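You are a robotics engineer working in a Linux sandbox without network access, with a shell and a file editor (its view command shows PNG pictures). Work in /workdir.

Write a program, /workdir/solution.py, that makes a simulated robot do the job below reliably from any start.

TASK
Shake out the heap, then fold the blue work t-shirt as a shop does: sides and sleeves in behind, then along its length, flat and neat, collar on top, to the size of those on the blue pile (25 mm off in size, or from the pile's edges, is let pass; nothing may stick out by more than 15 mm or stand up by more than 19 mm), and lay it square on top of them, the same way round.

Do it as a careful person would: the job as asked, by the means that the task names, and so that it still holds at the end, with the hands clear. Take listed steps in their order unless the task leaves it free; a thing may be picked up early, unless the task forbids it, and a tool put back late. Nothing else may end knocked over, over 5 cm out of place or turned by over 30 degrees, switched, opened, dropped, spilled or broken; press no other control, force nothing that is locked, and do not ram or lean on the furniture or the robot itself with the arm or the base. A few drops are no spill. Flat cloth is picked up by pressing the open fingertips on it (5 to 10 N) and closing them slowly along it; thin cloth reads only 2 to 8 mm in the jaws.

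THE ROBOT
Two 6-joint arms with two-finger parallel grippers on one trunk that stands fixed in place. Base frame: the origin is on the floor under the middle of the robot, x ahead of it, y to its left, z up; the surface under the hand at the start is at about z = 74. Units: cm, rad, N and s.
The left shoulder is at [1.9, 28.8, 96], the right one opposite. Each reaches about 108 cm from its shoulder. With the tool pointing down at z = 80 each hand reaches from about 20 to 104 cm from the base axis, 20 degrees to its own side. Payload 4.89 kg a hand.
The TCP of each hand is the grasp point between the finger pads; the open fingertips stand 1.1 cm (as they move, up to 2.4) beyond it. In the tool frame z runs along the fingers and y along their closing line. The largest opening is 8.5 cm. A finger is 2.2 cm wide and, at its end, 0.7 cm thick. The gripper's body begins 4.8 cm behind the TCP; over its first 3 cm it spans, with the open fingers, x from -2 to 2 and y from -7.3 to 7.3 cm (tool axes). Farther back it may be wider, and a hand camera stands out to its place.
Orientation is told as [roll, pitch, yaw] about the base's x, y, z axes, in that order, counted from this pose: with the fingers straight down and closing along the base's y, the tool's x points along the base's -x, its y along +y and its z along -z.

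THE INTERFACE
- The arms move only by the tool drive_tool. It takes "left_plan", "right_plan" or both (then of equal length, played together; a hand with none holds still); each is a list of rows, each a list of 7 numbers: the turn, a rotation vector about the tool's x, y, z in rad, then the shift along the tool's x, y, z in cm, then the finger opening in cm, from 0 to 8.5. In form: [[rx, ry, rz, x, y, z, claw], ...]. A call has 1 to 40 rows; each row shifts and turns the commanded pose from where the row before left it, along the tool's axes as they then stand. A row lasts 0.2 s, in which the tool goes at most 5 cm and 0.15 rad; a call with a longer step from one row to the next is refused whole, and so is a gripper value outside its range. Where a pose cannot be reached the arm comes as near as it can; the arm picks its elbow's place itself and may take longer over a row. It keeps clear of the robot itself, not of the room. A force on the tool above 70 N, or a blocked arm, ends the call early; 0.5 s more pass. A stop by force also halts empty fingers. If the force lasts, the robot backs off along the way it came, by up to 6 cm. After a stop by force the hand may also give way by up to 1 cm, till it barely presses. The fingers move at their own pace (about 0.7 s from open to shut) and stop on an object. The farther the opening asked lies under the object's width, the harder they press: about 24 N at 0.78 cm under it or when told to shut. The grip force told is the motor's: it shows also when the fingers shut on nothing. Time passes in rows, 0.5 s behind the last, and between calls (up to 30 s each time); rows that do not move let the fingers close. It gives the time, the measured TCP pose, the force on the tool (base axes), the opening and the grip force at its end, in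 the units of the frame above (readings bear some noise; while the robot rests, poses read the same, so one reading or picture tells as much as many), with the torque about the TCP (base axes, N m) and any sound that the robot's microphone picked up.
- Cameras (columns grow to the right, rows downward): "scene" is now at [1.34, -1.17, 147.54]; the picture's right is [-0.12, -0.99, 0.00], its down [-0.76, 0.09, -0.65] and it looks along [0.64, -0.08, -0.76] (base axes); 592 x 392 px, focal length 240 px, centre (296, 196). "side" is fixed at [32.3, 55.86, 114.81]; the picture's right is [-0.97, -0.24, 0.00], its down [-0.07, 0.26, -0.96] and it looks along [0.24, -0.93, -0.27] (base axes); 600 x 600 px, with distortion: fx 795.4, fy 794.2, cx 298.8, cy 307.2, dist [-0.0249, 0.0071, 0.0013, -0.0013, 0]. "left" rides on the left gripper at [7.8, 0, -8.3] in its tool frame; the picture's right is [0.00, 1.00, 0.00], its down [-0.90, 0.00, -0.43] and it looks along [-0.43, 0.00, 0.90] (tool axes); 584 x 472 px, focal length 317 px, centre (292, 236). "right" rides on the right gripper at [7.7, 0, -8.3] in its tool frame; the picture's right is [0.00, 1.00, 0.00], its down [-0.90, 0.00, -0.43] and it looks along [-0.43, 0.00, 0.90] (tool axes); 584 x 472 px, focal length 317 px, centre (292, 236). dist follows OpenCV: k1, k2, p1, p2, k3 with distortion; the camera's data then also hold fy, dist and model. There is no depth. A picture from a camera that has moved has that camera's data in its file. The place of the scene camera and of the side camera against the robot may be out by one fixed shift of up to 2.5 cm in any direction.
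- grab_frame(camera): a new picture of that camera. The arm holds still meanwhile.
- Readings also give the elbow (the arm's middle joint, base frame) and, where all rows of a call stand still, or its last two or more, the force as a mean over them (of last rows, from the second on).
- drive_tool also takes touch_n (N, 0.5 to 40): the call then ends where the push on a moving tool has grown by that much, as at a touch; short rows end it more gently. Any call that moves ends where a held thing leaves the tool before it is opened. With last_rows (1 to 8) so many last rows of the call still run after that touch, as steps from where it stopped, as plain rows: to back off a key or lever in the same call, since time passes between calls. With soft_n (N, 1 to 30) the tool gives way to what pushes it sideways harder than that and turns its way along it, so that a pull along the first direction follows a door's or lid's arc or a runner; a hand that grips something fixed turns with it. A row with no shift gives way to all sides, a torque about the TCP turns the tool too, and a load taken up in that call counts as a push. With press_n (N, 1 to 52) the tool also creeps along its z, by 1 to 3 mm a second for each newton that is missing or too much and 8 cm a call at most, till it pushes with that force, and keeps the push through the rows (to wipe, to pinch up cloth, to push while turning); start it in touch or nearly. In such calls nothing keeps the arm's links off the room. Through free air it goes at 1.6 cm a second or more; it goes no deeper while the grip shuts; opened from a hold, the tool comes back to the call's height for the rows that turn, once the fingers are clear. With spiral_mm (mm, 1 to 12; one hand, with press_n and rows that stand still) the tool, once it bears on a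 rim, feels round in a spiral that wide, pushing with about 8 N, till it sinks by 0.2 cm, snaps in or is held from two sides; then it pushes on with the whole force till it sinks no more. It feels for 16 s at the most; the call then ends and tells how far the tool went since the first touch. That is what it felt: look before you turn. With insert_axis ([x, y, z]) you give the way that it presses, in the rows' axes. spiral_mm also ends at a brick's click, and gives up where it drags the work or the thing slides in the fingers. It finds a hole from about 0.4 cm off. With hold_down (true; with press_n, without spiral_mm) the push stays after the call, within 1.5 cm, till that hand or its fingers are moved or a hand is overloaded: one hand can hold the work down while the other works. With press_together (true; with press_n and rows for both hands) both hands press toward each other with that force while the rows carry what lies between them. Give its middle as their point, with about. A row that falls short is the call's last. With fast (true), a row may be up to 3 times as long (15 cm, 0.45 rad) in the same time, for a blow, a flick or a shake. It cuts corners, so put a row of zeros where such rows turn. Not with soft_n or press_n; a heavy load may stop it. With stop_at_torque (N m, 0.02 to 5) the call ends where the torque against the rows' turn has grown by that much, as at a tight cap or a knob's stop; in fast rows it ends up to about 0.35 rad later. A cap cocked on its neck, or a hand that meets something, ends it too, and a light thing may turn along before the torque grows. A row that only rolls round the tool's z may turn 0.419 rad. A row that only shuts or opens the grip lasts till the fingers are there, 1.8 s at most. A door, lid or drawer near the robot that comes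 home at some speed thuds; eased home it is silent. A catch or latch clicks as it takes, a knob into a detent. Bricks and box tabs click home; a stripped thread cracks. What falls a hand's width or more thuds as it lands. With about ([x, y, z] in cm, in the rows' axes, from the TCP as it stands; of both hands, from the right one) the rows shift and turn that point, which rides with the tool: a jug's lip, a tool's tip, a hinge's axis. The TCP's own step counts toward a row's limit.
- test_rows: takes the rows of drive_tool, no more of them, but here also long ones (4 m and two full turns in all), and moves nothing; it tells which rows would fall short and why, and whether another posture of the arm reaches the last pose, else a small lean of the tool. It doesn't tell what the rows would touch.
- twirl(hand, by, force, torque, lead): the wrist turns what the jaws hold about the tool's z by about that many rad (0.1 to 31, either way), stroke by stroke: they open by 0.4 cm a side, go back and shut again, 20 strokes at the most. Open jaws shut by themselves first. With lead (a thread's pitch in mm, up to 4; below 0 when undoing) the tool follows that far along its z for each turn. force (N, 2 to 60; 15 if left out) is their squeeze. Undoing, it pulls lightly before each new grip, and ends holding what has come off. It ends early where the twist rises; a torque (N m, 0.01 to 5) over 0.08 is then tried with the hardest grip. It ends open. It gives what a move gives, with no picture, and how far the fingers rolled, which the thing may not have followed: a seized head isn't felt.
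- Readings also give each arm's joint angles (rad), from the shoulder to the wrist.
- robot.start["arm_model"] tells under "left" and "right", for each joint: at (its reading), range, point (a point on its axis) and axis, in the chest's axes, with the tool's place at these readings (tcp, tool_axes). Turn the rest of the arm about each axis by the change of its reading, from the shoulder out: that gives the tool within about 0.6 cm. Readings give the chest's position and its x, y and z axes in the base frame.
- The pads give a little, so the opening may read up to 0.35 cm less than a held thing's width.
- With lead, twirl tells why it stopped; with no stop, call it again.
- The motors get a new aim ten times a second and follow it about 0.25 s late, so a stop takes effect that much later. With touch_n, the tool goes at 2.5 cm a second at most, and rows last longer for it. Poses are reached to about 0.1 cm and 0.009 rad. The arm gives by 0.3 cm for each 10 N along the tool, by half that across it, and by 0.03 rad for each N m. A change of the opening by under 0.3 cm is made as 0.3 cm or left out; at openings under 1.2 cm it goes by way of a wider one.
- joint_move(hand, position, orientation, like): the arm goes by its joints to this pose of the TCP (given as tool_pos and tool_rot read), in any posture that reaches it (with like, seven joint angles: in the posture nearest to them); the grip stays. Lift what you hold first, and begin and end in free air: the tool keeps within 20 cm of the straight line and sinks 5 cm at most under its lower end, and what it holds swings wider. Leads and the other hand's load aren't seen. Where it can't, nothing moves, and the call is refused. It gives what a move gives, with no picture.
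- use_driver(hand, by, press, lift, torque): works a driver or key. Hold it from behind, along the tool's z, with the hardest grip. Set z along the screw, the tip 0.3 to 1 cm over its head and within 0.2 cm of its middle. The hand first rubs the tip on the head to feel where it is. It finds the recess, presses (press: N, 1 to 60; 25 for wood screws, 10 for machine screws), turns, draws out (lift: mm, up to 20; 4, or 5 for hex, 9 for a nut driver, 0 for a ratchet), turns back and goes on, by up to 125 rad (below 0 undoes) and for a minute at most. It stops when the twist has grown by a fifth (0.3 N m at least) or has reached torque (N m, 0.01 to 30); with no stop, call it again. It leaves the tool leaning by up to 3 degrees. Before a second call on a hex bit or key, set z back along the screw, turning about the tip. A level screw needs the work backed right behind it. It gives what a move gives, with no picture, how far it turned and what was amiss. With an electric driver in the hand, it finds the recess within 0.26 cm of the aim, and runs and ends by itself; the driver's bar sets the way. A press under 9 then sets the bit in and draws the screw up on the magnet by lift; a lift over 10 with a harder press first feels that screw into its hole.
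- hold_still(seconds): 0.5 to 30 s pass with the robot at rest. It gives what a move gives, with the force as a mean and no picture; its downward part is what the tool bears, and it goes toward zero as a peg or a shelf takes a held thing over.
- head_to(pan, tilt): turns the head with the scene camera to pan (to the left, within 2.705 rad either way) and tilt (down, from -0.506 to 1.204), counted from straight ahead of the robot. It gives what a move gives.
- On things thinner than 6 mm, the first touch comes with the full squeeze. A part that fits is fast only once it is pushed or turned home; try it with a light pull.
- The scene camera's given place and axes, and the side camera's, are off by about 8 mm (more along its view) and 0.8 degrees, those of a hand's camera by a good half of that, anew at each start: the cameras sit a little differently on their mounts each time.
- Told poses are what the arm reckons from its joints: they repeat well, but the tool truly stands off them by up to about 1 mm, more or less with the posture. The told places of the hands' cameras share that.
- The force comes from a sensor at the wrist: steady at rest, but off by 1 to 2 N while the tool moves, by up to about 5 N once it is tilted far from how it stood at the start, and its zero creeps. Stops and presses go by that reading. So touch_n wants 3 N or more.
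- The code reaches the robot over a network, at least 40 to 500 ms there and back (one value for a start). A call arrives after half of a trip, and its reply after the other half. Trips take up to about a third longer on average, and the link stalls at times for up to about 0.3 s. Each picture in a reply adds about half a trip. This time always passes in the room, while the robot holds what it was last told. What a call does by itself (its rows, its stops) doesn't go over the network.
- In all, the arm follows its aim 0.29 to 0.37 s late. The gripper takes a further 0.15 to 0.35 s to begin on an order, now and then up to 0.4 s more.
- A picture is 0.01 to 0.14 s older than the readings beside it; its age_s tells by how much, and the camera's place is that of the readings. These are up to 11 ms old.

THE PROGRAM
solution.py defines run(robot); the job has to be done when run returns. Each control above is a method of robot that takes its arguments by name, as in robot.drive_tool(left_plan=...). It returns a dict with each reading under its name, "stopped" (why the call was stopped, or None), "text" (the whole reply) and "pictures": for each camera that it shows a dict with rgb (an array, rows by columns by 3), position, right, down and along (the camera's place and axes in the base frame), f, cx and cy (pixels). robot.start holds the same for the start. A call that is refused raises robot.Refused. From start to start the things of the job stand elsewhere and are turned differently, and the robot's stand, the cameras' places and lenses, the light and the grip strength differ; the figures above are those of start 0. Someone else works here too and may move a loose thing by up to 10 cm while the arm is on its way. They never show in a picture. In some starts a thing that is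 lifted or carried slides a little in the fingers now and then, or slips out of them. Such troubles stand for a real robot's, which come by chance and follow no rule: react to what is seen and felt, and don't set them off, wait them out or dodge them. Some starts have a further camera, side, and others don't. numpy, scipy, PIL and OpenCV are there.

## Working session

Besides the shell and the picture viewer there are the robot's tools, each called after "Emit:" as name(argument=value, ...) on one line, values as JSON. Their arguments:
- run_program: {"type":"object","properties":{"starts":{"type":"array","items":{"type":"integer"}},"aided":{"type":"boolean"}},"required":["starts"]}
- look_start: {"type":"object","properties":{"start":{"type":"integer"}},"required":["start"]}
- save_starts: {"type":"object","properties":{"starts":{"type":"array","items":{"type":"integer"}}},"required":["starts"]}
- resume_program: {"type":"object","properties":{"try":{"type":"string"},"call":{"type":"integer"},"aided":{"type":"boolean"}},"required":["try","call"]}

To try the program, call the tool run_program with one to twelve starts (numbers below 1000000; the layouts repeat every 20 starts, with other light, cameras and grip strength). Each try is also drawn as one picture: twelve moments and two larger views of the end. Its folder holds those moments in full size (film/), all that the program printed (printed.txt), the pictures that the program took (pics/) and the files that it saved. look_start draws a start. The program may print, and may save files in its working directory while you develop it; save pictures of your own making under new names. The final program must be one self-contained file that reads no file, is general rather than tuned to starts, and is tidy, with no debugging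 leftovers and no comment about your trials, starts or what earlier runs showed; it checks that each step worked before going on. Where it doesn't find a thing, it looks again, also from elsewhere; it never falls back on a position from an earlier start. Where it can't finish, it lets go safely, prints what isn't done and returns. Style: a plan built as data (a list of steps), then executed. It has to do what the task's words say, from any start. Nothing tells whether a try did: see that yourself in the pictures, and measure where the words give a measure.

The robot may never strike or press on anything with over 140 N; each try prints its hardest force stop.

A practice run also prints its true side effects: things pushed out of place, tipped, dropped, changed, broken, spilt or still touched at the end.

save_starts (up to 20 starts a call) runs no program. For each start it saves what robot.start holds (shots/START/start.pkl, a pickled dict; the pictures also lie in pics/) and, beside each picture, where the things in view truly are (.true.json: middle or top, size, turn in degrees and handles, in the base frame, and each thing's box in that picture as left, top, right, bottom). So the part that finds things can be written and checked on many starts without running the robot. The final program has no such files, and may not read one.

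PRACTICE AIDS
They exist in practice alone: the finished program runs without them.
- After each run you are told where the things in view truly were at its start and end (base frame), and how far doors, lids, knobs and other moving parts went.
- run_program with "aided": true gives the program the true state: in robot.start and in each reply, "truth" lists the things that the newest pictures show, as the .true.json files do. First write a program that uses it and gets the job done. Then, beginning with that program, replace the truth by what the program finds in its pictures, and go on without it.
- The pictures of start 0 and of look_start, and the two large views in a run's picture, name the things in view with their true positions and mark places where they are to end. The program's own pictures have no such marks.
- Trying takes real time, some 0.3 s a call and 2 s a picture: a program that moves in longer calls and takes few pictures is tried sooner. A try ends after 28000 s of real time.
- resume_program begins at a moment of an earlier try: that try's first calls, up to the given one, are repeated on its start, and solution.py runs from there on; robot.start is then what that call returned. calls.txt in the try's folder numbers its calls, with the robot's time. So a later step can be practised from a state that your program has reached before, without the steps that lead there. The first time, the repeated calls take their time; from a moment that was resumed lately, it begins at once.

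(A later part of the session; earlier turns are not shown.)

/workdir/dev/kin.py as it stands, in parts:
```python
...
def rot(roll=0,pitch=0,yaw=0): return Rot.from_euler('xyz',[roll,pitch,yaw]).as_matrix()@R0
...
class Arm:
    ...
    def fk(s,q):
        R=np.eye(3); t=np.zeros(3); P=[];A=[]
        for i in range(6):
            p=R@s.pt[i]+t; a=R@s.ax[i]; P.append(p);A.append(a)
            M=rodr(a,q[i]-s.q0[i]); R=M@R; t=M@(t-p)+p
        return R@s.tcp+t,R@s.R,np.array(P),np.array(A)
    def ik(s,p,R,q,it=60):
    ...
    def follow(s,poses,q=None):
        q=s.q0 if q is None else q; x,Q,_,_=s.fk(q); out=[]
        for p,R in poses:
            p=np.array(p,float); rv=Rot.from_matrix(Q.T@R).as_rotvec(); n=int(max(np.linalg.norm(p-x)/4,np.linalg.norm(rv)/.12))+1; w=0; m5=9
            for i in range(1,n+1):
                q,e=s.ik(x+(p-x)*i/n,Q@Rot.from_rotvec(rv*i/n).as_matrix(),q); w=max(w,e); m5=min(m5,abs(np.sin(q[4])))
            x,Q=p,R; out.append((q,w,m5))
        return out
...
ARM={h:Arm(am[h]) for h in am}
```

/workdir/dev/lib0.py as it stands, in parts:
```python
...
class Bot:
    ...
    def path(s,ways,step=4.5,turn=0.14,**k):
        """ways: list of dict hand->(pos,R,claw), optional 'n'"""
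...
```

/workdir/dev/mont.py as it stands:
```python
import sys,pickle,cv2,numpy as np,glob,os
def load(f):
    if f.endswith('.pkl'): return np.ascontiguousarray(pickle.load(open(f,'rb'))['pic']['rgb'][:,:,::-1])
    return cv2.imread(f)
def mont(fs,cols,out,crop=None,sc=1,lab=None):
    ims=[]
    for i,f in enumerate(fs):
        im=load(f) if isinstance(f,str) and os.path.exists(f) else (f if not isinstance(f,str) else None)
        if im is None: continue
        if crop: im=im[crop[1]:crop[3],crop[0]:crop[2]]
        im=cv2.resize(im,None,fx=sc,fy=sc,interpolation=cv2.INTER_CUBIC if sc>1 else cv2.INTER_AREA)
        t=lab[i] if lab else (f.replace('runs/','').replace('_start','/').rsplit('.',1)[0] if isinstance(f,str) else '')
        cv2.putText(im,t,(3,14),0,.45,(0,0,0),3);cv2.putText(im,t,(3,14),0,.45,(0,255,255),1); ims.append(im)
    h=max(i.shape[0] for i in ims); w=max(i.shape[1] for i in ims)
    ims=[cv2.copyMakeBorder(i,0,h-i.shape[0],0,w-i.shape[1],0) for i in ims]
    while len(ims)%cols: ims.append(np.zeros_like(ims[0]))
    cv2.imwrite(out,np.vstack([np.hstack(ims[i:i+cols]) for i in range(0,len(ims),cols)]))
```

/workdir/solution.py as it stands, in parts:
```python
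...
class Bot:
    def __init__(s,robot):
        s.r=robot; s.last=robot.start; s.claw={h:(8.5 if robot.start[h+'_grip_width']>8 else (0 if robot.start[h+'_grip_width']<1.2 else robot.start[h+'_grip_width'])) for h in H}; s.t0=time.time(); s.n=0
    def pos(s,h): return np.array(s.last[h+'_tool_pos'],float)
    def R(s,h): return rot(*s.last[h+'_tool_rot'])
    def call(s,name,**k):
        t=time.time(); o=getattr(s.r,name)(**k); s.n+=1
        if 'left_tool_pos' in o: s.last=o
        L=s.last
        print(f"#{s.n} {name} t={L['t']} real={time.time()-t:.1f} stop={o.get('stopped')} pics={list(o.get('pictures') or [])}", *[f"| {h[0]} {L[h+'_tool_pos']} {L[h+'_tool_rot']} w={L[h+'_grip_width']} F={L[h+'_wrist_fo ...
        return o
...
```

View /workdir/tmp/a.png

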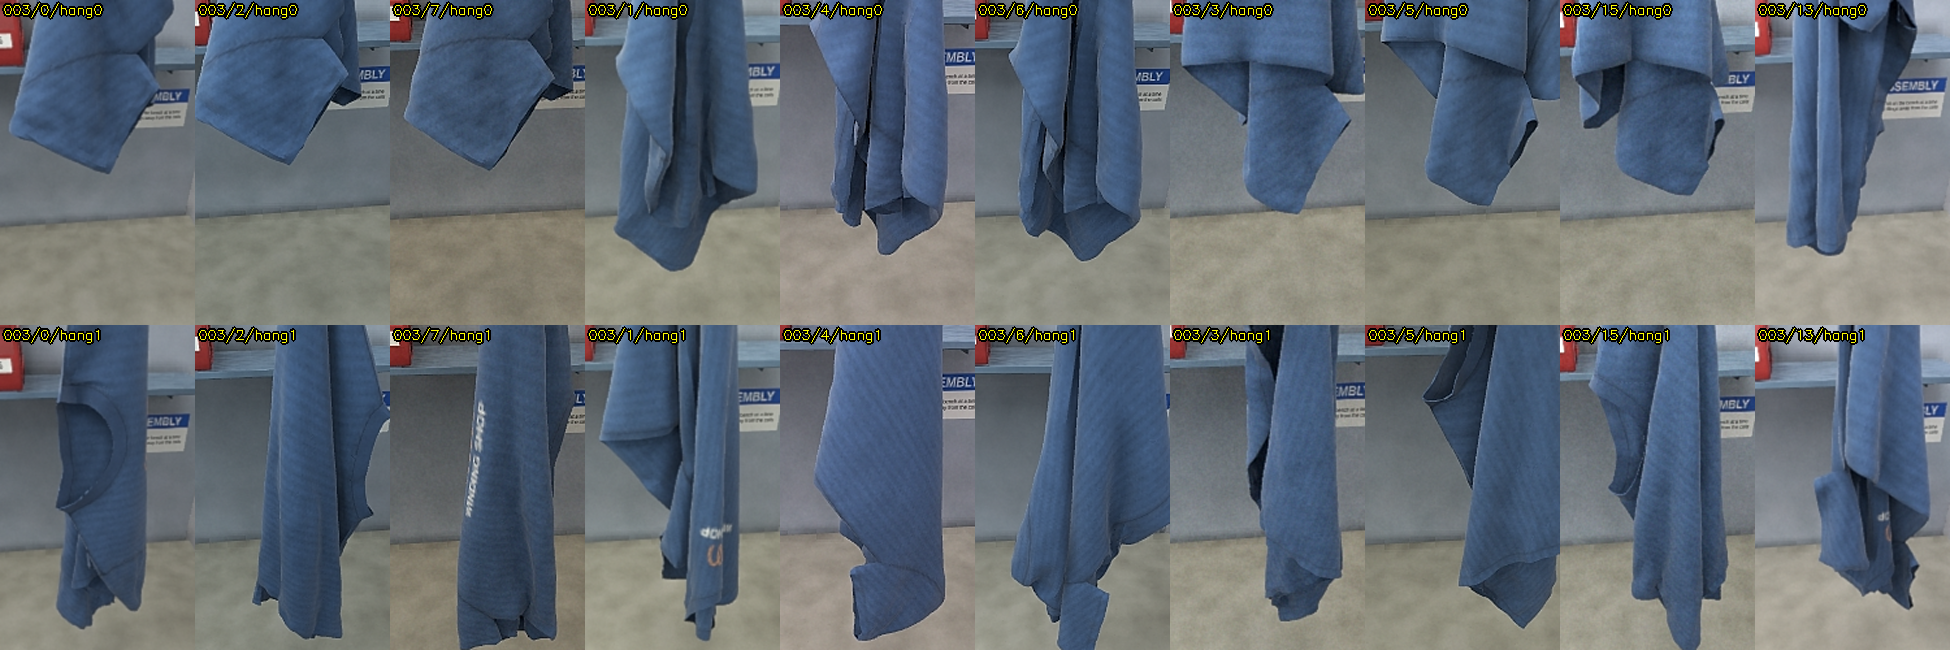

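View /workdir/tmp/b.png

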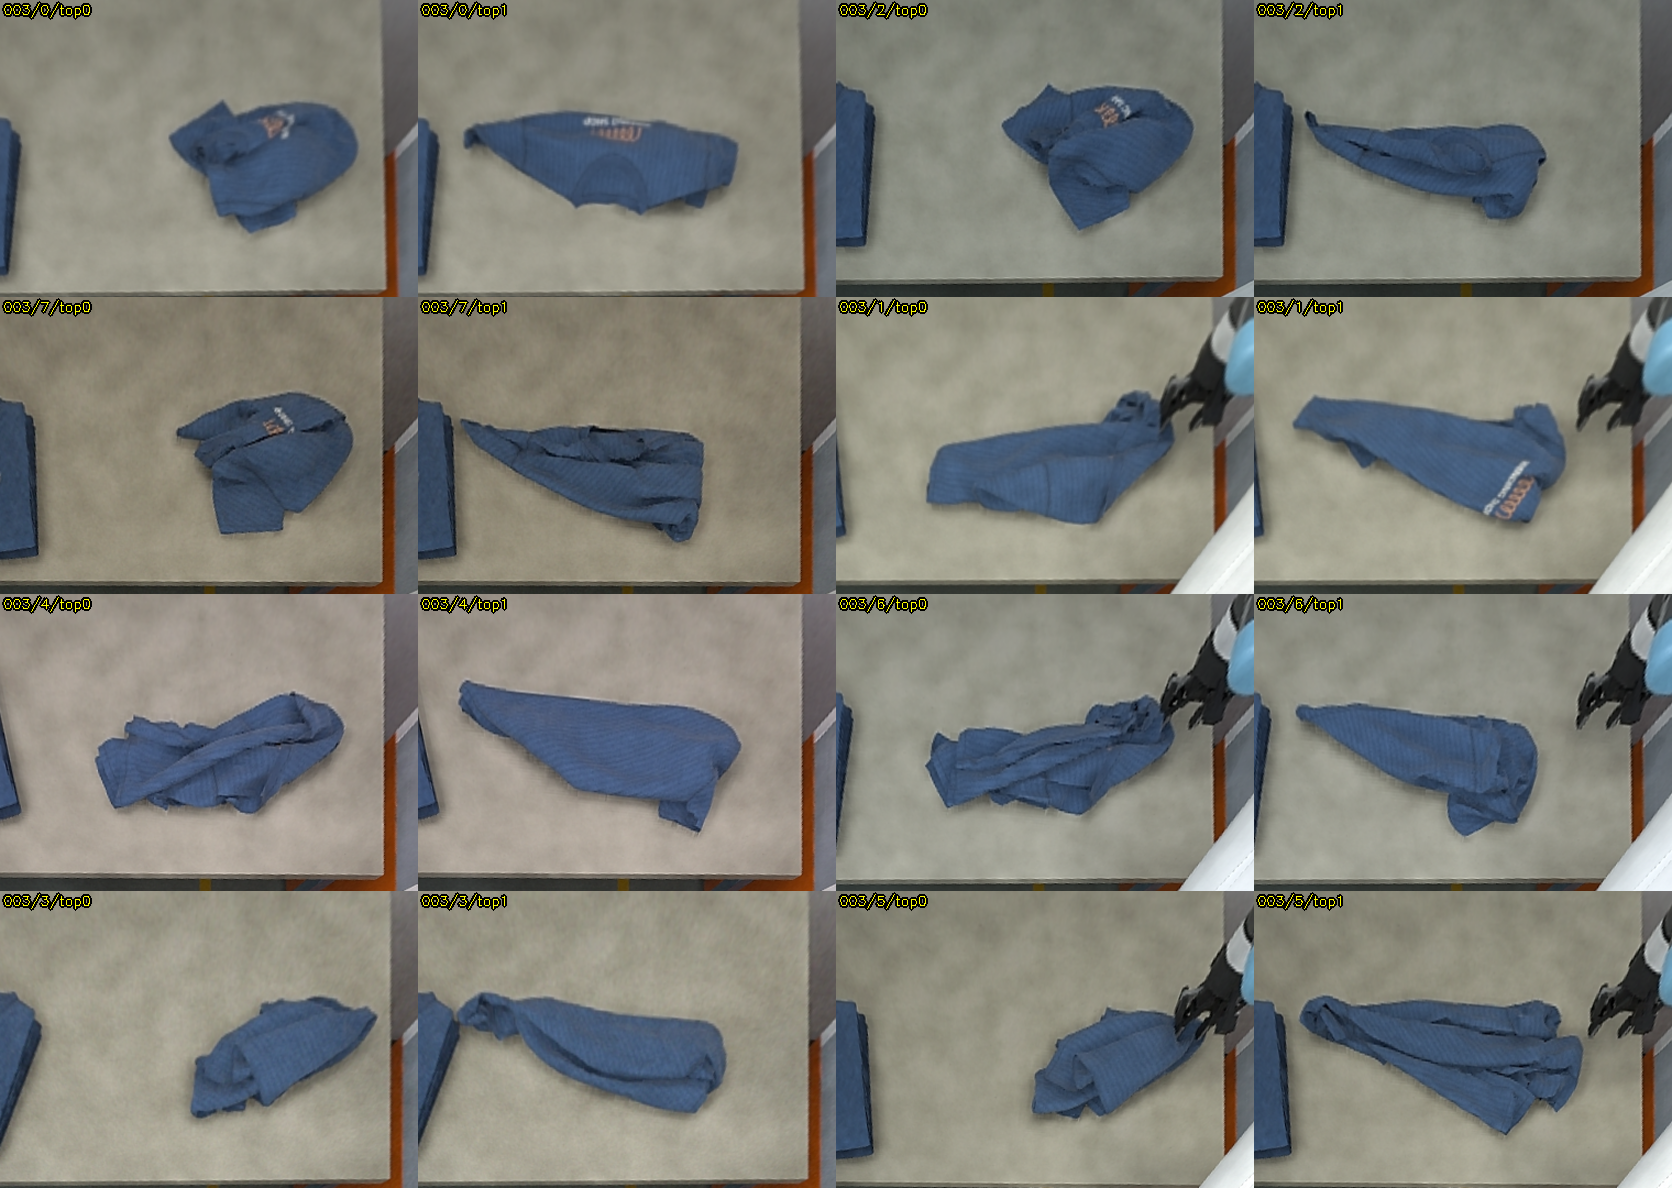

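```bash
cd /workdir; python3 -c "
import sys; sys.path.insert(0,'dev')
from mont import *
mont(['runs/003_start0/before.pkl','runs/003_start0/pinched.pkl','runs/003_start4/before.pkl','runs/003_start4/pinched.pkl','runs/003_start1/laid0.pkl','runs/003_start0/laid0.pkl','shots/15/pics/000_scene.png','shots/9/pics/000_right.png','shots/11/pics/000_right.png'],3,'tmp/a.png')
from kin import *
np.set_printoptions(precision=1,suppress=True,linewidth=150)
for p in ([66,-45,78.1],[56,-45,103.2],[65.8,-43.3,104.1],[70,-36.4,104]):
  q=ARM['right'].follow([(p,rot())])[0][0]; print(p,ARM['right'].fk(q)[2][2:5].tolist().__repr__()[:0],ARM['right'].fk(q)[2][2:5].ravel())
"
```

```text
[66, -45, 78.1]  [ 28.1 -47.5 131.9  52.9 -54.5 102.3  56.4 -42.3 102.3]
[56, -45, 103.2]  [  6.9 -41.6 138.5  42.4 -53.8 127.4  46.5 -41.7 127.4]
[65.8, -43.3, 104.1]  [ 16.  -43.8 137.3  53.  -53.2 128.3  56.1 -40.8 128.3]
[70, -36.4, 104]  [ 20.4 -43.1 136.   58.5 -47.8 128.2  60.1 -35.2 128.2]
```

View /workdir/tmp/a.png

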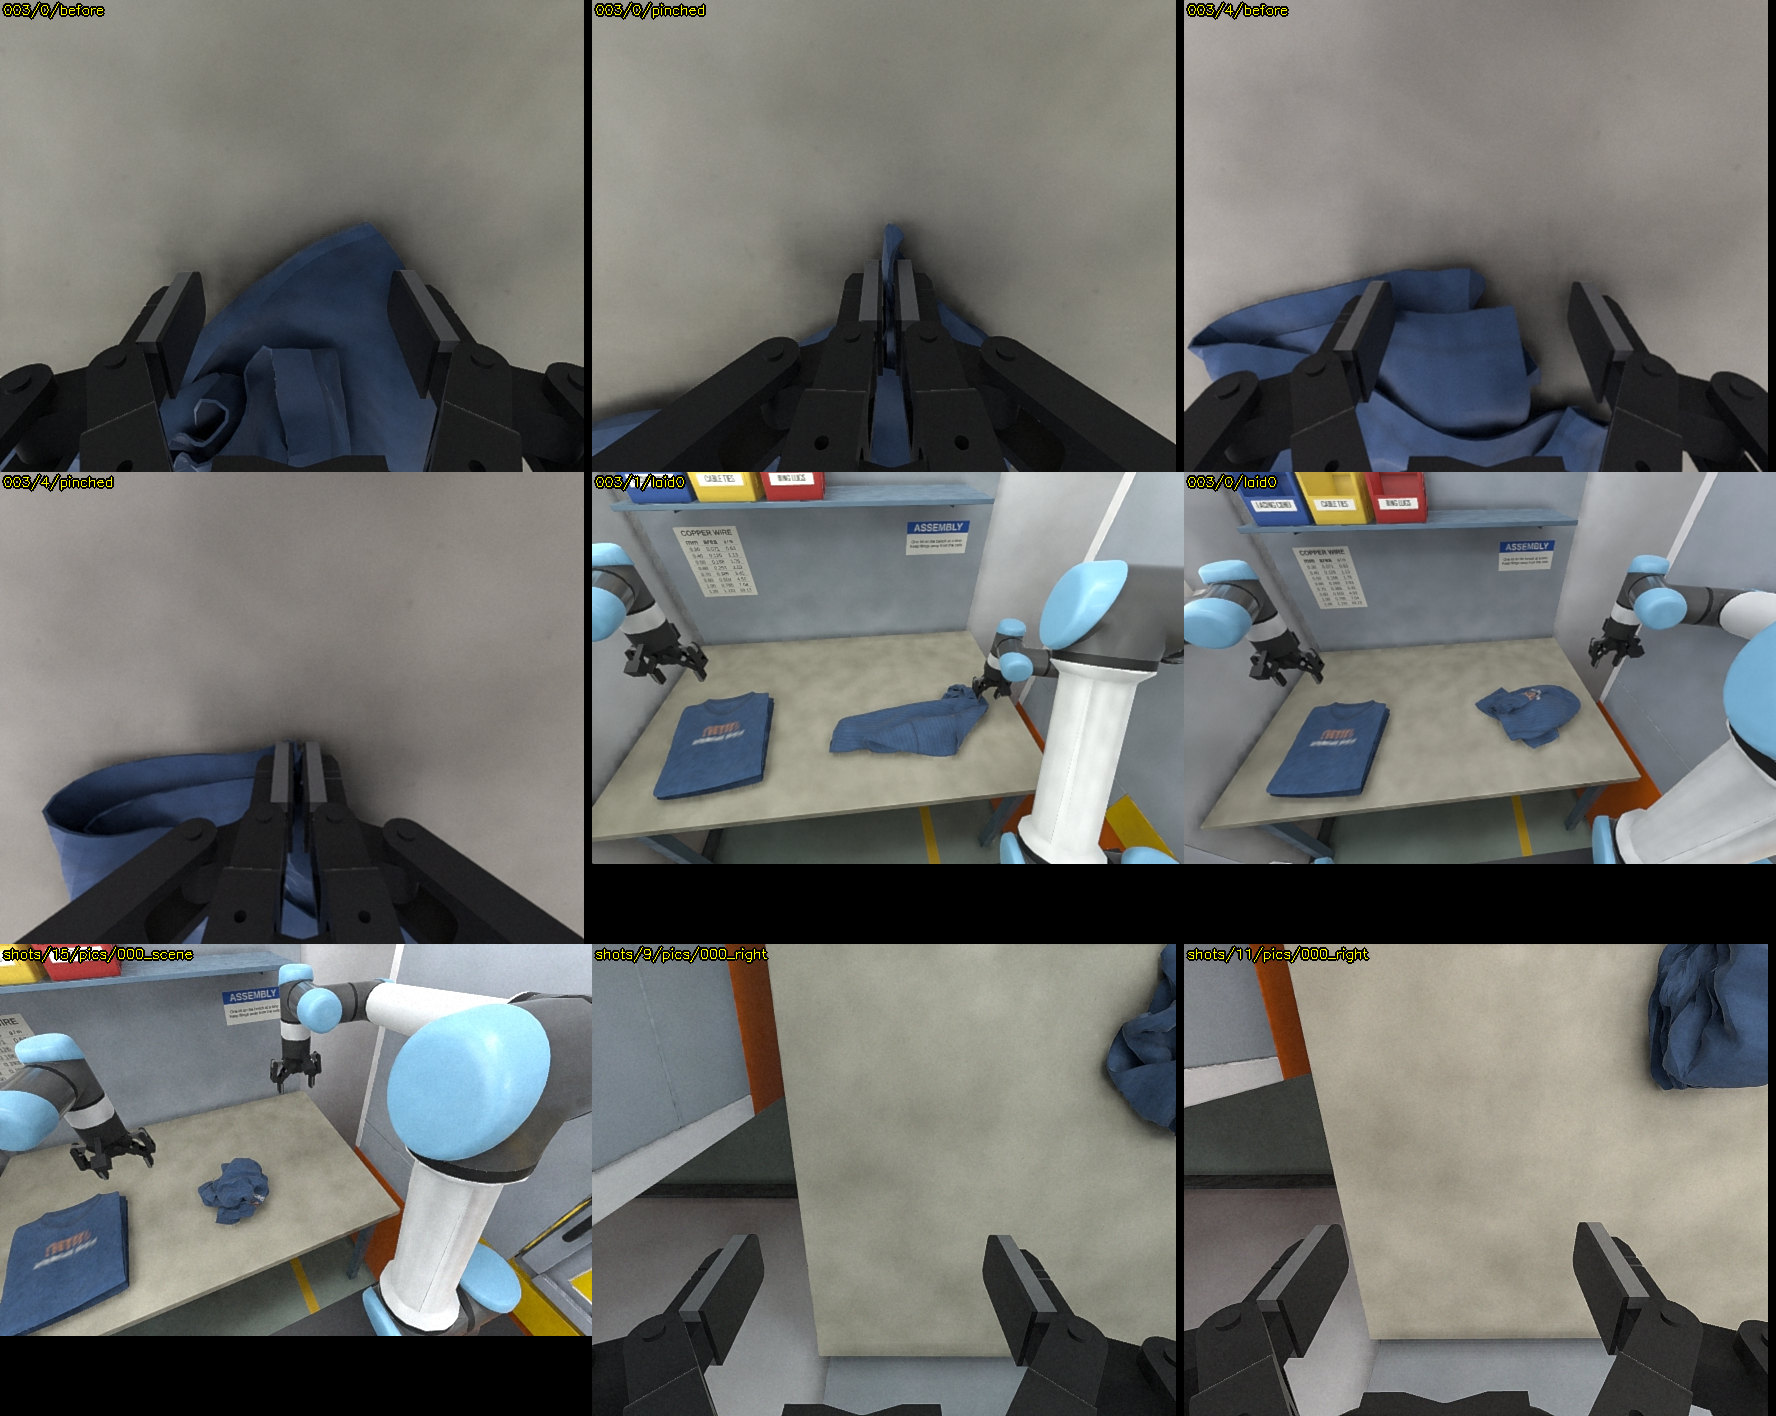

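```bash
cd /workdir; cat > dev/lib1.py <<'E'
import time, pickle
import numpy as np, cv2
from scipy import ndimage as ndi
from scipy.spatial.transform import Rotation as Rot
R0=np.diag([-1.,1,-1]); H=('left','right'); SG={'left':1,'right':-1}; OTHER={'left':'right','right':'left'}
TZ=74.0
LOG=open('log.txt','w')
def log(*a): print(*a,file=LOG,flush=True)
def rot(roll=0,pitch=0,yaw=0): return Rot.from_euler('xyz',[roll,pitch,yaw]).as_matrix()@R0
def unit(v): v=np.array(v,float); return v/np.linalg.norm(v)
def tool(yaw=0,lean=(0,0)):
    return Rot.from_rotvec([lean[1],-lean[0],0]).as_matrix()@rot(0,0,yaw)
def need_lean(h,p):
    d=np.array([p[0]-6,p[1]-42*SG[h]]); r=np.linalg.norm(d); u=d/r; rr=np.sqrt(max(r*r-13.3**2,1))
    for t in np.arange(0,1.45,.02):
        if np.hypot(rr-24.2*np.sin(t)-10*np.cos(t),p[2]-96+24.2*np.cos(t)-10*np.sin(t))<78.5: break
    else: t=1.2
    l=u*t
    out=p[1]*SG[h]-(38 if h=='right' else 46)
    if out>0: l[1]=SG[h]*max(l[1]*SG[h],min(out/22,.8))
    return l
def pose(h,p,yaw=0,claw=None,lean=None):
    return (np.array(p,float),tool(yaw,need_lean(h,p) if lean is None else lean),claw)
def near_yaw(h,a):
    c=-.3*SG[h]; return (a-c+np.pi/2)%np.pi-np.pi/2+c
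class Bot:
    def __init__(s,robot):
        s.r=robot; s.last=robot.start; s.claw={h:(8.5 if robot.start[h+'_grip_width']>8 else (0 if robot.start[h+'_grip_width']<1.2 else robot.start[h+'_grip_width'])) for h in H}; s.n=0; s.truth=None
    def pos(s,h): return np.array(s.last[h+'_tool_pos'],float)
    def R(s,h): return rot(*s.last[h+'_tool_rot'])
    def call(s,name,**k):
        t=time.time(); t0=s.last['t']; o=getattr(s.r,name)(**k); s.n+=1
        if 'left_tool_pos' in o: s.last=o
        L=s.last
        extra=[l for l in o.get('text','').split('\n') if 'reach' in l or 'short' in l or 'sound' in l or 'left the' in l]
        log(f"#{s.n} {name[:5]} t={L['t']} dt={L['t']-t0:.1f} rows={max([len(v) for a,v in k.items() if a.endswith('plan')]+[0])} real={time.time()-t:.0f}", *[f"| {h[0]} {np.round(L[h+'_tool_pos'],1).tolist()} w={L[h+'_grip_width']} F={L[h+'_wrist_force']}" for h in H],o.get('stopped') or '',*extra)
        return o
    def rows(s,h,poses):
        p,R=s.pos(h),s.R(h); out=[]
        for q,Q,c in poses:
            out.append([*Rot.from_matrix(R.T@Q).as_rotvec(),*(R.T@(q-p)),c]); p,R=q,Q
        if poses: s.claw[h]=poses[-1][2]
        return [[float(v) for v in r] for r in out]
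    def path(s,ways,step=4.5,turn=0.14,**k):
        hs=[h for h in H if any(h in w for w in ways)]
        cur={h:(s.pos(h),s.R(h),s.claw[h]) for h in hs}; seq={h:[] for h in hs}
        for w in ways:
            tg={}
            for h in hs:
                v=list(w.get(h,()))+[None]*3
                tg[h]=(cur[h][0] if v[0] is None else np.array(v[0],float),cur[h][1] if v[1] is None else v[1],cur[h][2] if v[2] is None else v[2])
            n=max([w.get('n',1)]+[int(np.ceil(max(np.linalg.norm(tg[h][0]-cur[h][0])/w.get('step',step),Rot.from_matrix(cur[h][1].T@tg[h][1]).magnitude()/turn)-1e-6)) for h in hs])
            for h in hs:
                rv=Rot.from_matrix(cur[h][1].T@tg[h][1]).as_rotvec()
                for i in range(1,n+1):
                    f=i/n; seq[h].append((cur[h][0]+f*(tg[h][0]-cur[h][0]),cur[h][1]@Rot.from_rotvec(rv*f).as_matrix(),cur[h][2]+(f if w.get('slow') else 1)*(tg[h][2]-cur[h][2])))
            cur=tg
        N=len(seq[hs[0]]); o=None
        for i in range(0,N,40):
            o=s.call('drive_tool',**{h+'_plan':s.rows(h,seq[h][i:i+40]) for h in hs},**k)
            if o['stopped']: break
        return o
    def fast(s,ways,step=12,**k): return s.path(ways,step=step,turn=.36,fast=True,**k)
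    def pic(s,cam,name=None):
        o=s.call('grab_frame',camera=cam); p=o['pictures'][cam]
        if name: pickle.dump({'pic':p,'truth':o.get('truth'),'state':{k:v for k,v in s.last.items() if k not in('pictures','text')}},open(name+'.pkl','wb'))
        for t in (o.get('truth') or []):
            if t.get('name','').startswith('blue'): s.truth=t; log('   TRUTH',name,{k:t[k] for k in t if k not in('name','corners','centre')})
        return p
S=4.0; XR=(20,112); YR=(-62,78)
GX,GY=np.meshgrid(np.arange(XR[1],XR[0],-1/S),np.arange(YR[1],YR[0],-1/S),indexing='ij')
def proj(p,P):
    P=P-p['position']; d=np.maximum(P@p['along'],1e-3)
    return p['cx']+p['f']*(P@p['right'])/d, p['cy']+p['f']*(P@p['down'])/d
def topview(p,z=TZ):
    u,v=proj(p,np.stack([GX,GY,np.full_like(GX,z)],-1))
    return cv2.remap(np.ascontiguousarray(p['rgb']),u.astype('f'),v.astype('f'),cv2.INTER_LINEAR)
def blue(im):
    f=cv2.GaussianBlur(im.astype('f'),(0,0),.8); r,g,b=f[...,0],f[...,1],f[...,2]
    return ((b-r)/(b+r+12)>.17)&(g<140)
def shirt(p,z=TZ+.5,ymax=23):
    m=blue(topview(p,z))&(GX>31)&(GX<107)&(GY>-54)&(GY<ymax)
    m=ndi.binary_opening(m,iterations=2); l,n=ndi.label(m)
    if not n: return m
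    return ndi.binary_fill_holes(l==1+np.argmax(np.bincount(l.ravel())[1:]))
E
cat > dev/expA.py <<'E'
def park(h): return pose(h,[52,44*SG[h],108],0,4.5)
def tipz(w,lean=0): return TZ+(2.5-.75*(w/7)**2)*np.cos(lean)+1.1*np.sin(lean)
def pinch(b,tg,pre=()):
    """tg: hand->(xy,yaw,opening)"""
    up={};dn={}
    for h,(c,yaw,w) in tg.items():
        l=need_lean(h,[*c,77]); ax=np.array([np.cos(yaw),np.sin(yaw)])
        if np.linalg.norm(l)>.01:
            if abs(ax@unit(l))<.7:
                yaw=near_yaw(h,np.arctan2(l[1],l[0])); ax=np.array([np.cos(yaw),np.sin(yaw)])
            l=ax*(l@l)/(ax@l)
        t=np.linalg.norm(l); p=np.r_[np.array(c)-(unit(l)*2.4*np.sin(t) if t>.01 else 0),tipz(w,t)+.35]
        R=tool(yaw,l); up[h]=(p+[0,0,11],R,w); dn[h]=(p,R,w)
    b.fast([*pre,up,{h:(v[0]+[0,0,2],) for h,v in dn.items()},{**dn,'n':2}])
    b.path([{**{h:() for h in tg},'n':1},{**{h:(None,None,0) for h in tg},'n':5,'slow':True}],press_n=7)
    return {h:v[1] for h,v in tg.items()}
def trail(b,h,name):
    sg=SG[h]; o=OTHER[h]; y0=18 if h=='right' else -30; y1=-44 if h=='right' else 32
    p=b.pos(h); R=b.R(h); Rh=pose(h,[46,y0,158])[1]
    b.fast([{h:(p+[0,0,8],),o:(b.pos(o)+[0,0,8],None,4.5)},{h:pose(h,[48,(p[1]+y0)/2,122]),o:park(o)},{h:([46,y0,158],Rh)},
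        {h:([46,y0,144],)},{h:([46,y0,158],)},{h:(),'n':2},{h:pose(h,[52,(y0+y1)/2,132]),'step':9},{h:pose(h,[58,y1,102]),'step':7}])
    pic=b.pic('scene',name); m=shirt(pic); P=np.stack([GX[m],GY[m]],1); g=b.pos(h)[:2]
    d=-P[:,1]*sg; tip=P[d.argmax()]; c=P[np.linalg.norm(P-tip,axis=1)<4.5].mean(0); u=unit(tip-P[np.linalg.norm(P-tip,axis=1)<8].mean(0))
    log('tip',tip,c,u)
    pinch(b,{o:(c,near_yaw(o,np.arctan2(u[1],u[0])),6.5)})
    b.pic(o,name+'g')
def spread(b,d,name,hang,xend,cy=-12,ang=0,edge=True):
    def two(x,z,d,y=cy,a=0,claw=None,**k):
        return {**{h:pose(h,[x-SG[h]*d/2*np.sin(a),y+SG[h]*d/2*np.cos(a),z],a,claw) for h in H},**k}
    top=TZ+hang+6
    b.fast([{h:(b.pos(h)+[0,0,10],) for h in H},two(46,top,d-5,-5)])
    o=b.path([{h:(b.pos(h)+[0,SG[h]*9,0],) for h in H}],touch_n=4,step=1)
    d=np.linalg.norm(b.pos('left')-b.pos('right'))-1.5; log('taut',d)
    b.pic('scene',name+'h0')
    b.fast([two(46,top,d,-5),two(46,top-14,d,-5),two(46,top,d,-5),two(46,top-14,d,-5),two(46,top,d,-5),two(27,top,d,cy,step=8),{'n':2}])
    b.pic('scene',name+'h1')
    b.fast([two(27,top-20,d),two(45,96,d,step=8),two(xend-15,84,d,cy,ang*.7,step=8),two(xend,78,d,cy,ang,step=5),{**{h:(None,None,4.5) for h in H},'n':2},
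            two(xend,90,d,cy,ang,4.5),{h:park(h) for h in H}])
    return b.pic('scene',name)
def corner(m,p,r=4):
    P=np.stack([GX[m],GY[m]],1); q=P[np.linalg.norm(P-np.array(p[:2]),axis=1)<r]
    c=q.mean(0) if len(q) else np.array(p[:2]); c[0]=max(c[0],34); return c
def pair(b,pic,i,j):
    m=shirt(pic,ymax=30); c=sorted([corner(m,b.truth['own_corners'][k]) for k in (i,j)],key=lambda c:-c[1])
    e=c[0]-c[1]; a=np.arctan2(-e[0],e[1])
    pinch(b,{h:(c[k],near_yaw(h,a),4.5) for k,h in enumerate(H)})
    for h in H: b.pic(h,f'g{i}{h}')
def run(robot):
    b=Bot(robot)
    t=[x for x in robot.start['truth'] if x['name'].startswith('blue')][0]
    b.call('head_to',pan=-0.05,tilt=0.8)
    x,y,_=t['centre']; z=t['top_z']
    b.fast([dict(left=park('left'),right=([x,y,z+6],rot(),4)),dict(right=([x,y,z-2.5],),n=2),dict(right=([x,y,z-2.7],None,0),n=5)])
    trail(b,'right','t0')
    trail(b,'left','t1')
    pic=spread(b,np.linalg.norm(b.pos('left')-b.pos('right')),'s0',52,88,cy=-13)
    pair(b,pic,2,3)
    pic=spread(b,60,'s1',64,96,cy=-12)
    pair(b,pic,0,1)
    pic=spread(b,38,'s2',72,98,cy=-10,ang=0)
    b.fast([dict(right=pose('right',[55,-12,130],0,8.5,(-.2,0)))])
    b.pic('right','flat')
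E
cat > dev/kmock.py <<'E'
import sys,os; sys.path.insert(0,'/workdir/dev')
from kin import *
import kin,pickle
def segd(a,b,c,d):
    t=np.linspace(0,1,9)[:,None]; return np.linalg.norm((a+t*(b-a))[:,None]-(c+t*(d-c))[None],axis=2).min()
def caps(h,q):
    x,Q,P,A=ARM[h].fk(q); o=A[1]*(1 if h=='left' else -1)
    return [(P[1],P[2]-o*13.2,6),(P[2],P[3],5),(P[3]+o*3,P[4],4.5),(P[4],P[5],4.5),(P[5],x-Q[:,2]*9,4.5),(x-Q[:,2]*8,x,3),(x+Q@[7.8,0,-8.3],x+Q@[7.8,0,-8.3],2.5)],P
class KMock:
    class Refused(Exception): pass
    def __init__(s,n,pics):
        s.start=pickle.load(open(f'/workdir/shots/{n}/start.pkl','rb')); s.t=0; s.pics=pics; s.n=0
        s.start['truth']=__import__('json').load(open(f'/workdir/shots/{n}/pics/000_scene.true.json'))['things']
        s.q={h:np.array(s.start[h+'_joint angles'])[[0,1,3,4,5,6]] for h in ARM}; s.w={h:8.5 for h in ARM}
    def rep(s,**k):
        s.n+=1; o=dict(t=round(s.t,1),stopped=None,text='',pictures={})
        for h in ARM:
            x,Q,_,_=ARM[h].fk(s.q[h]); o[h+'_tool_pos']=x.round(2).tolist(); o[h+'_tool_rot']=Rot.from_matrix(Q@R0.T).as_euler('xyz').tolist(); o[h+'_grip_width']=max(s.w[h],.35); o[h+'_wrist_force']=[0,0,0]
        return {**o,**k}
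    def head_to(s,**k): s.t+=1.2; return s.rep()
    def hold_still(s,seconds): s.t+=seconds; return s.rep()
    def grab_frame(s,camera):
        d=s.pics(camera,s); return s.rep(pictures={camera:d['pic']},truth=d['truth'])
    def drive_tool(s,fast=False,**k):
        pl={h:k[h+'_plan'] for h in ARM if h+'_plan' in k}; cur={h:ARM[h].fk(s.q[h])[:2] for h in pl}; N=len(list(pl.values())[0]); assert N<=40; msgs={}
        for i in range(N):
            for h in pl:
                r=np.array(pl[h][i]); assert np.linalg.norm(r[:3])<=.15*(3 if fast else 1)+1e-6 and np.linalg.norm(r[3:6])<=5*(3 if fast else 1)+1e-6 and 0<=r[6]<=8.5,r
                x,Q=cur[h]; cur[h]=(x+Q@r[3:6],Q@Rot.from_rotvec(r[:3]).as_matrix()); s.w[h]=r[6]
                q,e=ARM[h].ik(*cur[h],s.q[h]); dq=np.abs(q-s.q[h]).max(); s.q[h]=q
                if e>.4: msgs[h+' short']=(i,round(e,1),cur[h][0].round())
                if dq>.7: msgs[h+' jointstep']=(i,round(dq,2))
                if abs(np.sin(q[4]))<.2: msgs[h+' singular']=(i,)
            C={h:caps(h,s.q[h]) for h in ARM}
            if C['right'][1][3][1]<-52.5: msgs['right wall']=(i,C['right'][1][3].round())
            if C['left'][1][3][1]>61: msgs['left wall']=(i,C['left'][1][3].round())
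            for h in ARM:
                for a,b_,r in C[h][0]:
                    for p in (a,b_):
                        if p[0]+r>83 and p[2]+r>131: msgs[h+' shelf']=(i,p.round())
            g=min((segd(a,b_,c,d)-r-r2,ia,ib) for ia,(a,b_,r) in enumerate(C['left'][0]) for ib,(c,d,r2) in enumerate(C['right'][0]))
            if g[0]<2: msgs['arms']=(i,np.round(g,1))
        s.t+=N*.2+.7
        if msgs: print('call',s.n+1,msgs)
        return s.rep()
E
cat dev/lib1.py dev/expA.py > solution.py
cat > tmp/t2.py <<'E'
import sys,os; sys.path.insert(0,'/workdir/dev'); sys.path.insert(0,'/workdir')
from kmock import *
os.makedirs('/workdir/tmp/m',exist_ok=True); os.chdir('/workdir/tmp/m')
import solution
def pics(cam,s):
    d=pickle.load(open('/workdir/runs/003_start4/laid0.pkl','rb'))
    for t in d['truth']:
        if t['name'].startswith('blue'): t['own_corners']=[[45,10,74],[45,-32,74],[85,20,74],[50,-25,74]]
    return d
solution.run(KMock(0,pics))
E
python3 tmp/t2.py; cut -c1-150 tmp/m/log.txt | grep -v grab | grep -v TRUTH
```

```text
call 8 {'left short': (15, np.float64(3.6), array([ 46., -30., 158.]))}
call 14 {'right wall': (8, array([ 31., -54., 155.]))}
#1 head_ t=1.2 dt=1.2 rows=0 real=0 | l [54.6, 12.7, 103.8] w=8.5 F=[0, 0, 0] | r [61.3, -39.0, 108.1] w=8.5 F=[0, 0, 0] 
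#2 drive t=4.1 dt=2.9 rows=11 real=0 | l [52.0, 44.0, 108.0] w=4.5 F=[0, 0, 0] | r [58.4, -4.5, 84.4] w=0.35 F=[0, 0, 0] 
#3 drive t=10.0 dt=5.9 rows=26 real=0 | l [52.0, 44.0, 108.0] w=4.5 F=[0, 0, 0] | r [58.0, -44.0, 102.0] w=0.35 F=[0, 0, 0] 
tip [59. 11.] [58.80645161  8.7617866 ] [0.20899706 0.97791627]
#5 drive t=12.3 dt=2.3 rows=8 real=0 | l [58.8, 8.8, 76.2] w=6.5 F=[0, 0, 0] | r [58.0, -44.0, 102.0] w=0.35 F=[0, 0, 0] 
#6 drive t=14.2 dt=1.9 rows=6 real=0 | l [58.8, 8.8, 76.2] w=0.35 F=[0, 0, 0] | r [58.0, -44.0, 102.0] w=0.35 F=[0, 0, 0] 
#8 drive t=20.5 dt=6.3 rows=28 real=0 | l [58.0, 32.0, 102.0] w=0.35 F=[0, 0, 0] | r [52.0, -44.0, 108.0] w=4.5 F=[0, 0, 0] 
tip [ 67.25 -44.  ] [ 66.59367089 -41.85886076] [ 0.29611505 -0.95515228]
#10 drive t=22.6 dt=2.1 rows=7 real=0 | l [58.0, 32.0, 102.0] w=0.35 F=[0, 0, 0] | r [66.4, -41.4, 76.4] w=6.5 F=[0, 0, 0] 
#11 drive t=24.5 dt=1.9 rows=6 real=0 | l [58.0, 32.0, 102.0] w=0.35 F=[0, 0, 0] | r [66.4, -41.4, 76.4] w=0.35 F=[0, 0, 0] 
#13 drive t=26.4 dt=1.9 rows=6 real=0 | l [46.0, 31.6, 132.0] w=0.35 F=[0, 0, 0] | r [46.0, -41.6, 132.0] w=0.35 F=[0, 0, 0] 
#14 drive t=28.9 dt=2.5 rows=9 real=0 | l [46.0, 40.6, 132.0] w=0.35 F=[0, 0, 0] | r [46.0, -50.6, 132.0] w=0.35 F=[0, 0, 0] 
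taut 89.72000054812541
#16 drive t=32.6 dt=3.7 rows=15 real=0 | l [27.0, 31.9, 132.0] w=0.35 F=[0, 0, 0] | r [27.0, -57.9, 132.0] w=0.35 F=[0, 0, 0] 
#18 drive t=37.5 dt=4.9 rows=21 real=0 | l [52.0, 44.0, 108.0] w=4.5 F=[0, 0, 0] | r [52.0, -44.0, 108.0] w=4.5 F=[0, 0, 0] 
#20 drive t=39.6 dt=2.1 rows=7 real=0 | l [85.0, 20.0, 76.5] w=4.5 F=[0, 0, 0] | r [50.8, -24.3, 76.6] w=4.5 F=[0, 0, 0] 
#21 drive t=41.5 dt=1.9 rows=6 real=0 | l [85.0, 20.0, 76.5] w=0.35 F=[0, 0, 0] | r [50.8, -24.3, 76.6] w=0.35 F=[0, 0, 0] 
#24 drive t=43.6 dt=2.1 rows=7 real=0 | l [46.0, 22.5, 144.0] w=0.35 F=[0, 0, 0] | r [46.0, -32.5, 144.0] w=0.35 F=[0, 0, 0] 
#25 drive t=46.1 dt=2.5 rows=9 real=0 | l [46.0, 31.5, 144.0] w=0.35 F=[0, 0, 0] | r [46.0, -41.5, 144.0] w=0.35 F=[0, 0, 0] 
taut 71.48000137023841
#27 drive t=49.6 dt=3.5 rows=14 real=0 | l [27.0, 23.7, 144.0] w=0.35 F=[0, 0, 0] | r [27.0, -47.7, 144.0] w=0.35 F=[0, 0, 0] 
#29 drive t=55.1 dt=5.5 rows=24 real=0 | l [52.0, 44.0, 108.0] w=4.5 F=[0, 0, 0] | r [52.0, -44.0, 108.0] w=4.5 F=[0, 0, 0] 
#31 drive t=57.2 dt=2.1 rows=7 real=0 | l [45.0, 10.0, 76.5] w=4.5 F=[0, 0, 0] | r [45.0, -32.0, 76.6] w=4.5 F=[0, 0, 0] 
#32 drive t=59.1 dt=1.9 rows=6 real=0 | l [45.0, 10.0, 76.5] w=0.35 F=[0, 0, 0] | r [45.0, -32.0, 76.6] w=0.35 F=[0, 0, 0] 
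#35 drive t=61.2 dt=2.1 rows=7 real=0 | l [46.0, 11.5, 152.0] w=0.35 F=[0, 0, 0] | r [46.0, -21.5, 152.0] w=0.35 F=[0, 0, 0] 
#36 drive t=63.7 dt=2.5 rows=9 real=0 | l [46.0, 20.5, 152.0] w=0.35 F=[0, 0, 0] | r [46.0, -30.5, 152.0] w=0.35 F=[0, 0, 0] 
taut 49.46000196232335
#38 drive t=67.2 dt=3.5 rows=14 real=0 | l [27.0, 14.7, 152.0] w=0.35 F=[0, 0, 0] | r [27.0, -34.7, 152.0] w=0.35 F=[0, 0, 0] 
#40 drive t=72.9 dt=5.7 rows=25 real=0 | l [52.0, 44.0, 108.0] w=4.5 F=[0, 0, 0] | r [52.0, -44.0, 108.0] w=4.5 F=[0, 0, 0] 
#42 drive t=74.4 dt=1.5 rows=4 real=0 | l [52.0, 44.0, 108.0] w=4.5 F=[0, 0, 0] | r [55.0, -12.0, 130.0] w=8.5 F=[0, 0, 0] 
```

```bash
cd /workdir; sed -i "s/y0=18 if h=='right' else -30; y1=-44 if h=='right' else 32/y0=18 if h=='right' else -23; y1=-44 if h=='right' else 38/; s/\[46,y0,158\]/[44,y0,158]/g; s/\[46,y0,144\]/[44,y0,144]/; s/two(46,top,d-5,-5)/two(46,top,d-5,2)/; s/two(46,top,d,-5)/two(46,top,d,2)/g; s/two(46,top-14,d,-5)/two(46,top-14,d,2)/g; s/SG\[h\]\*9,0\]/SG[h]*10,0]/; s/pic=spread(b,np.linalg.norm(b.pos('left')-b.pos('right')),/pic=spread(b,min(72,np.linalg.norm(b.pos('left')-b.pos('right'))),/" dev/expA.py; cat dev/lib1.py dev/expA.py > solution.py; python3 tmp/t2.py
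```

```text
(no output)
```

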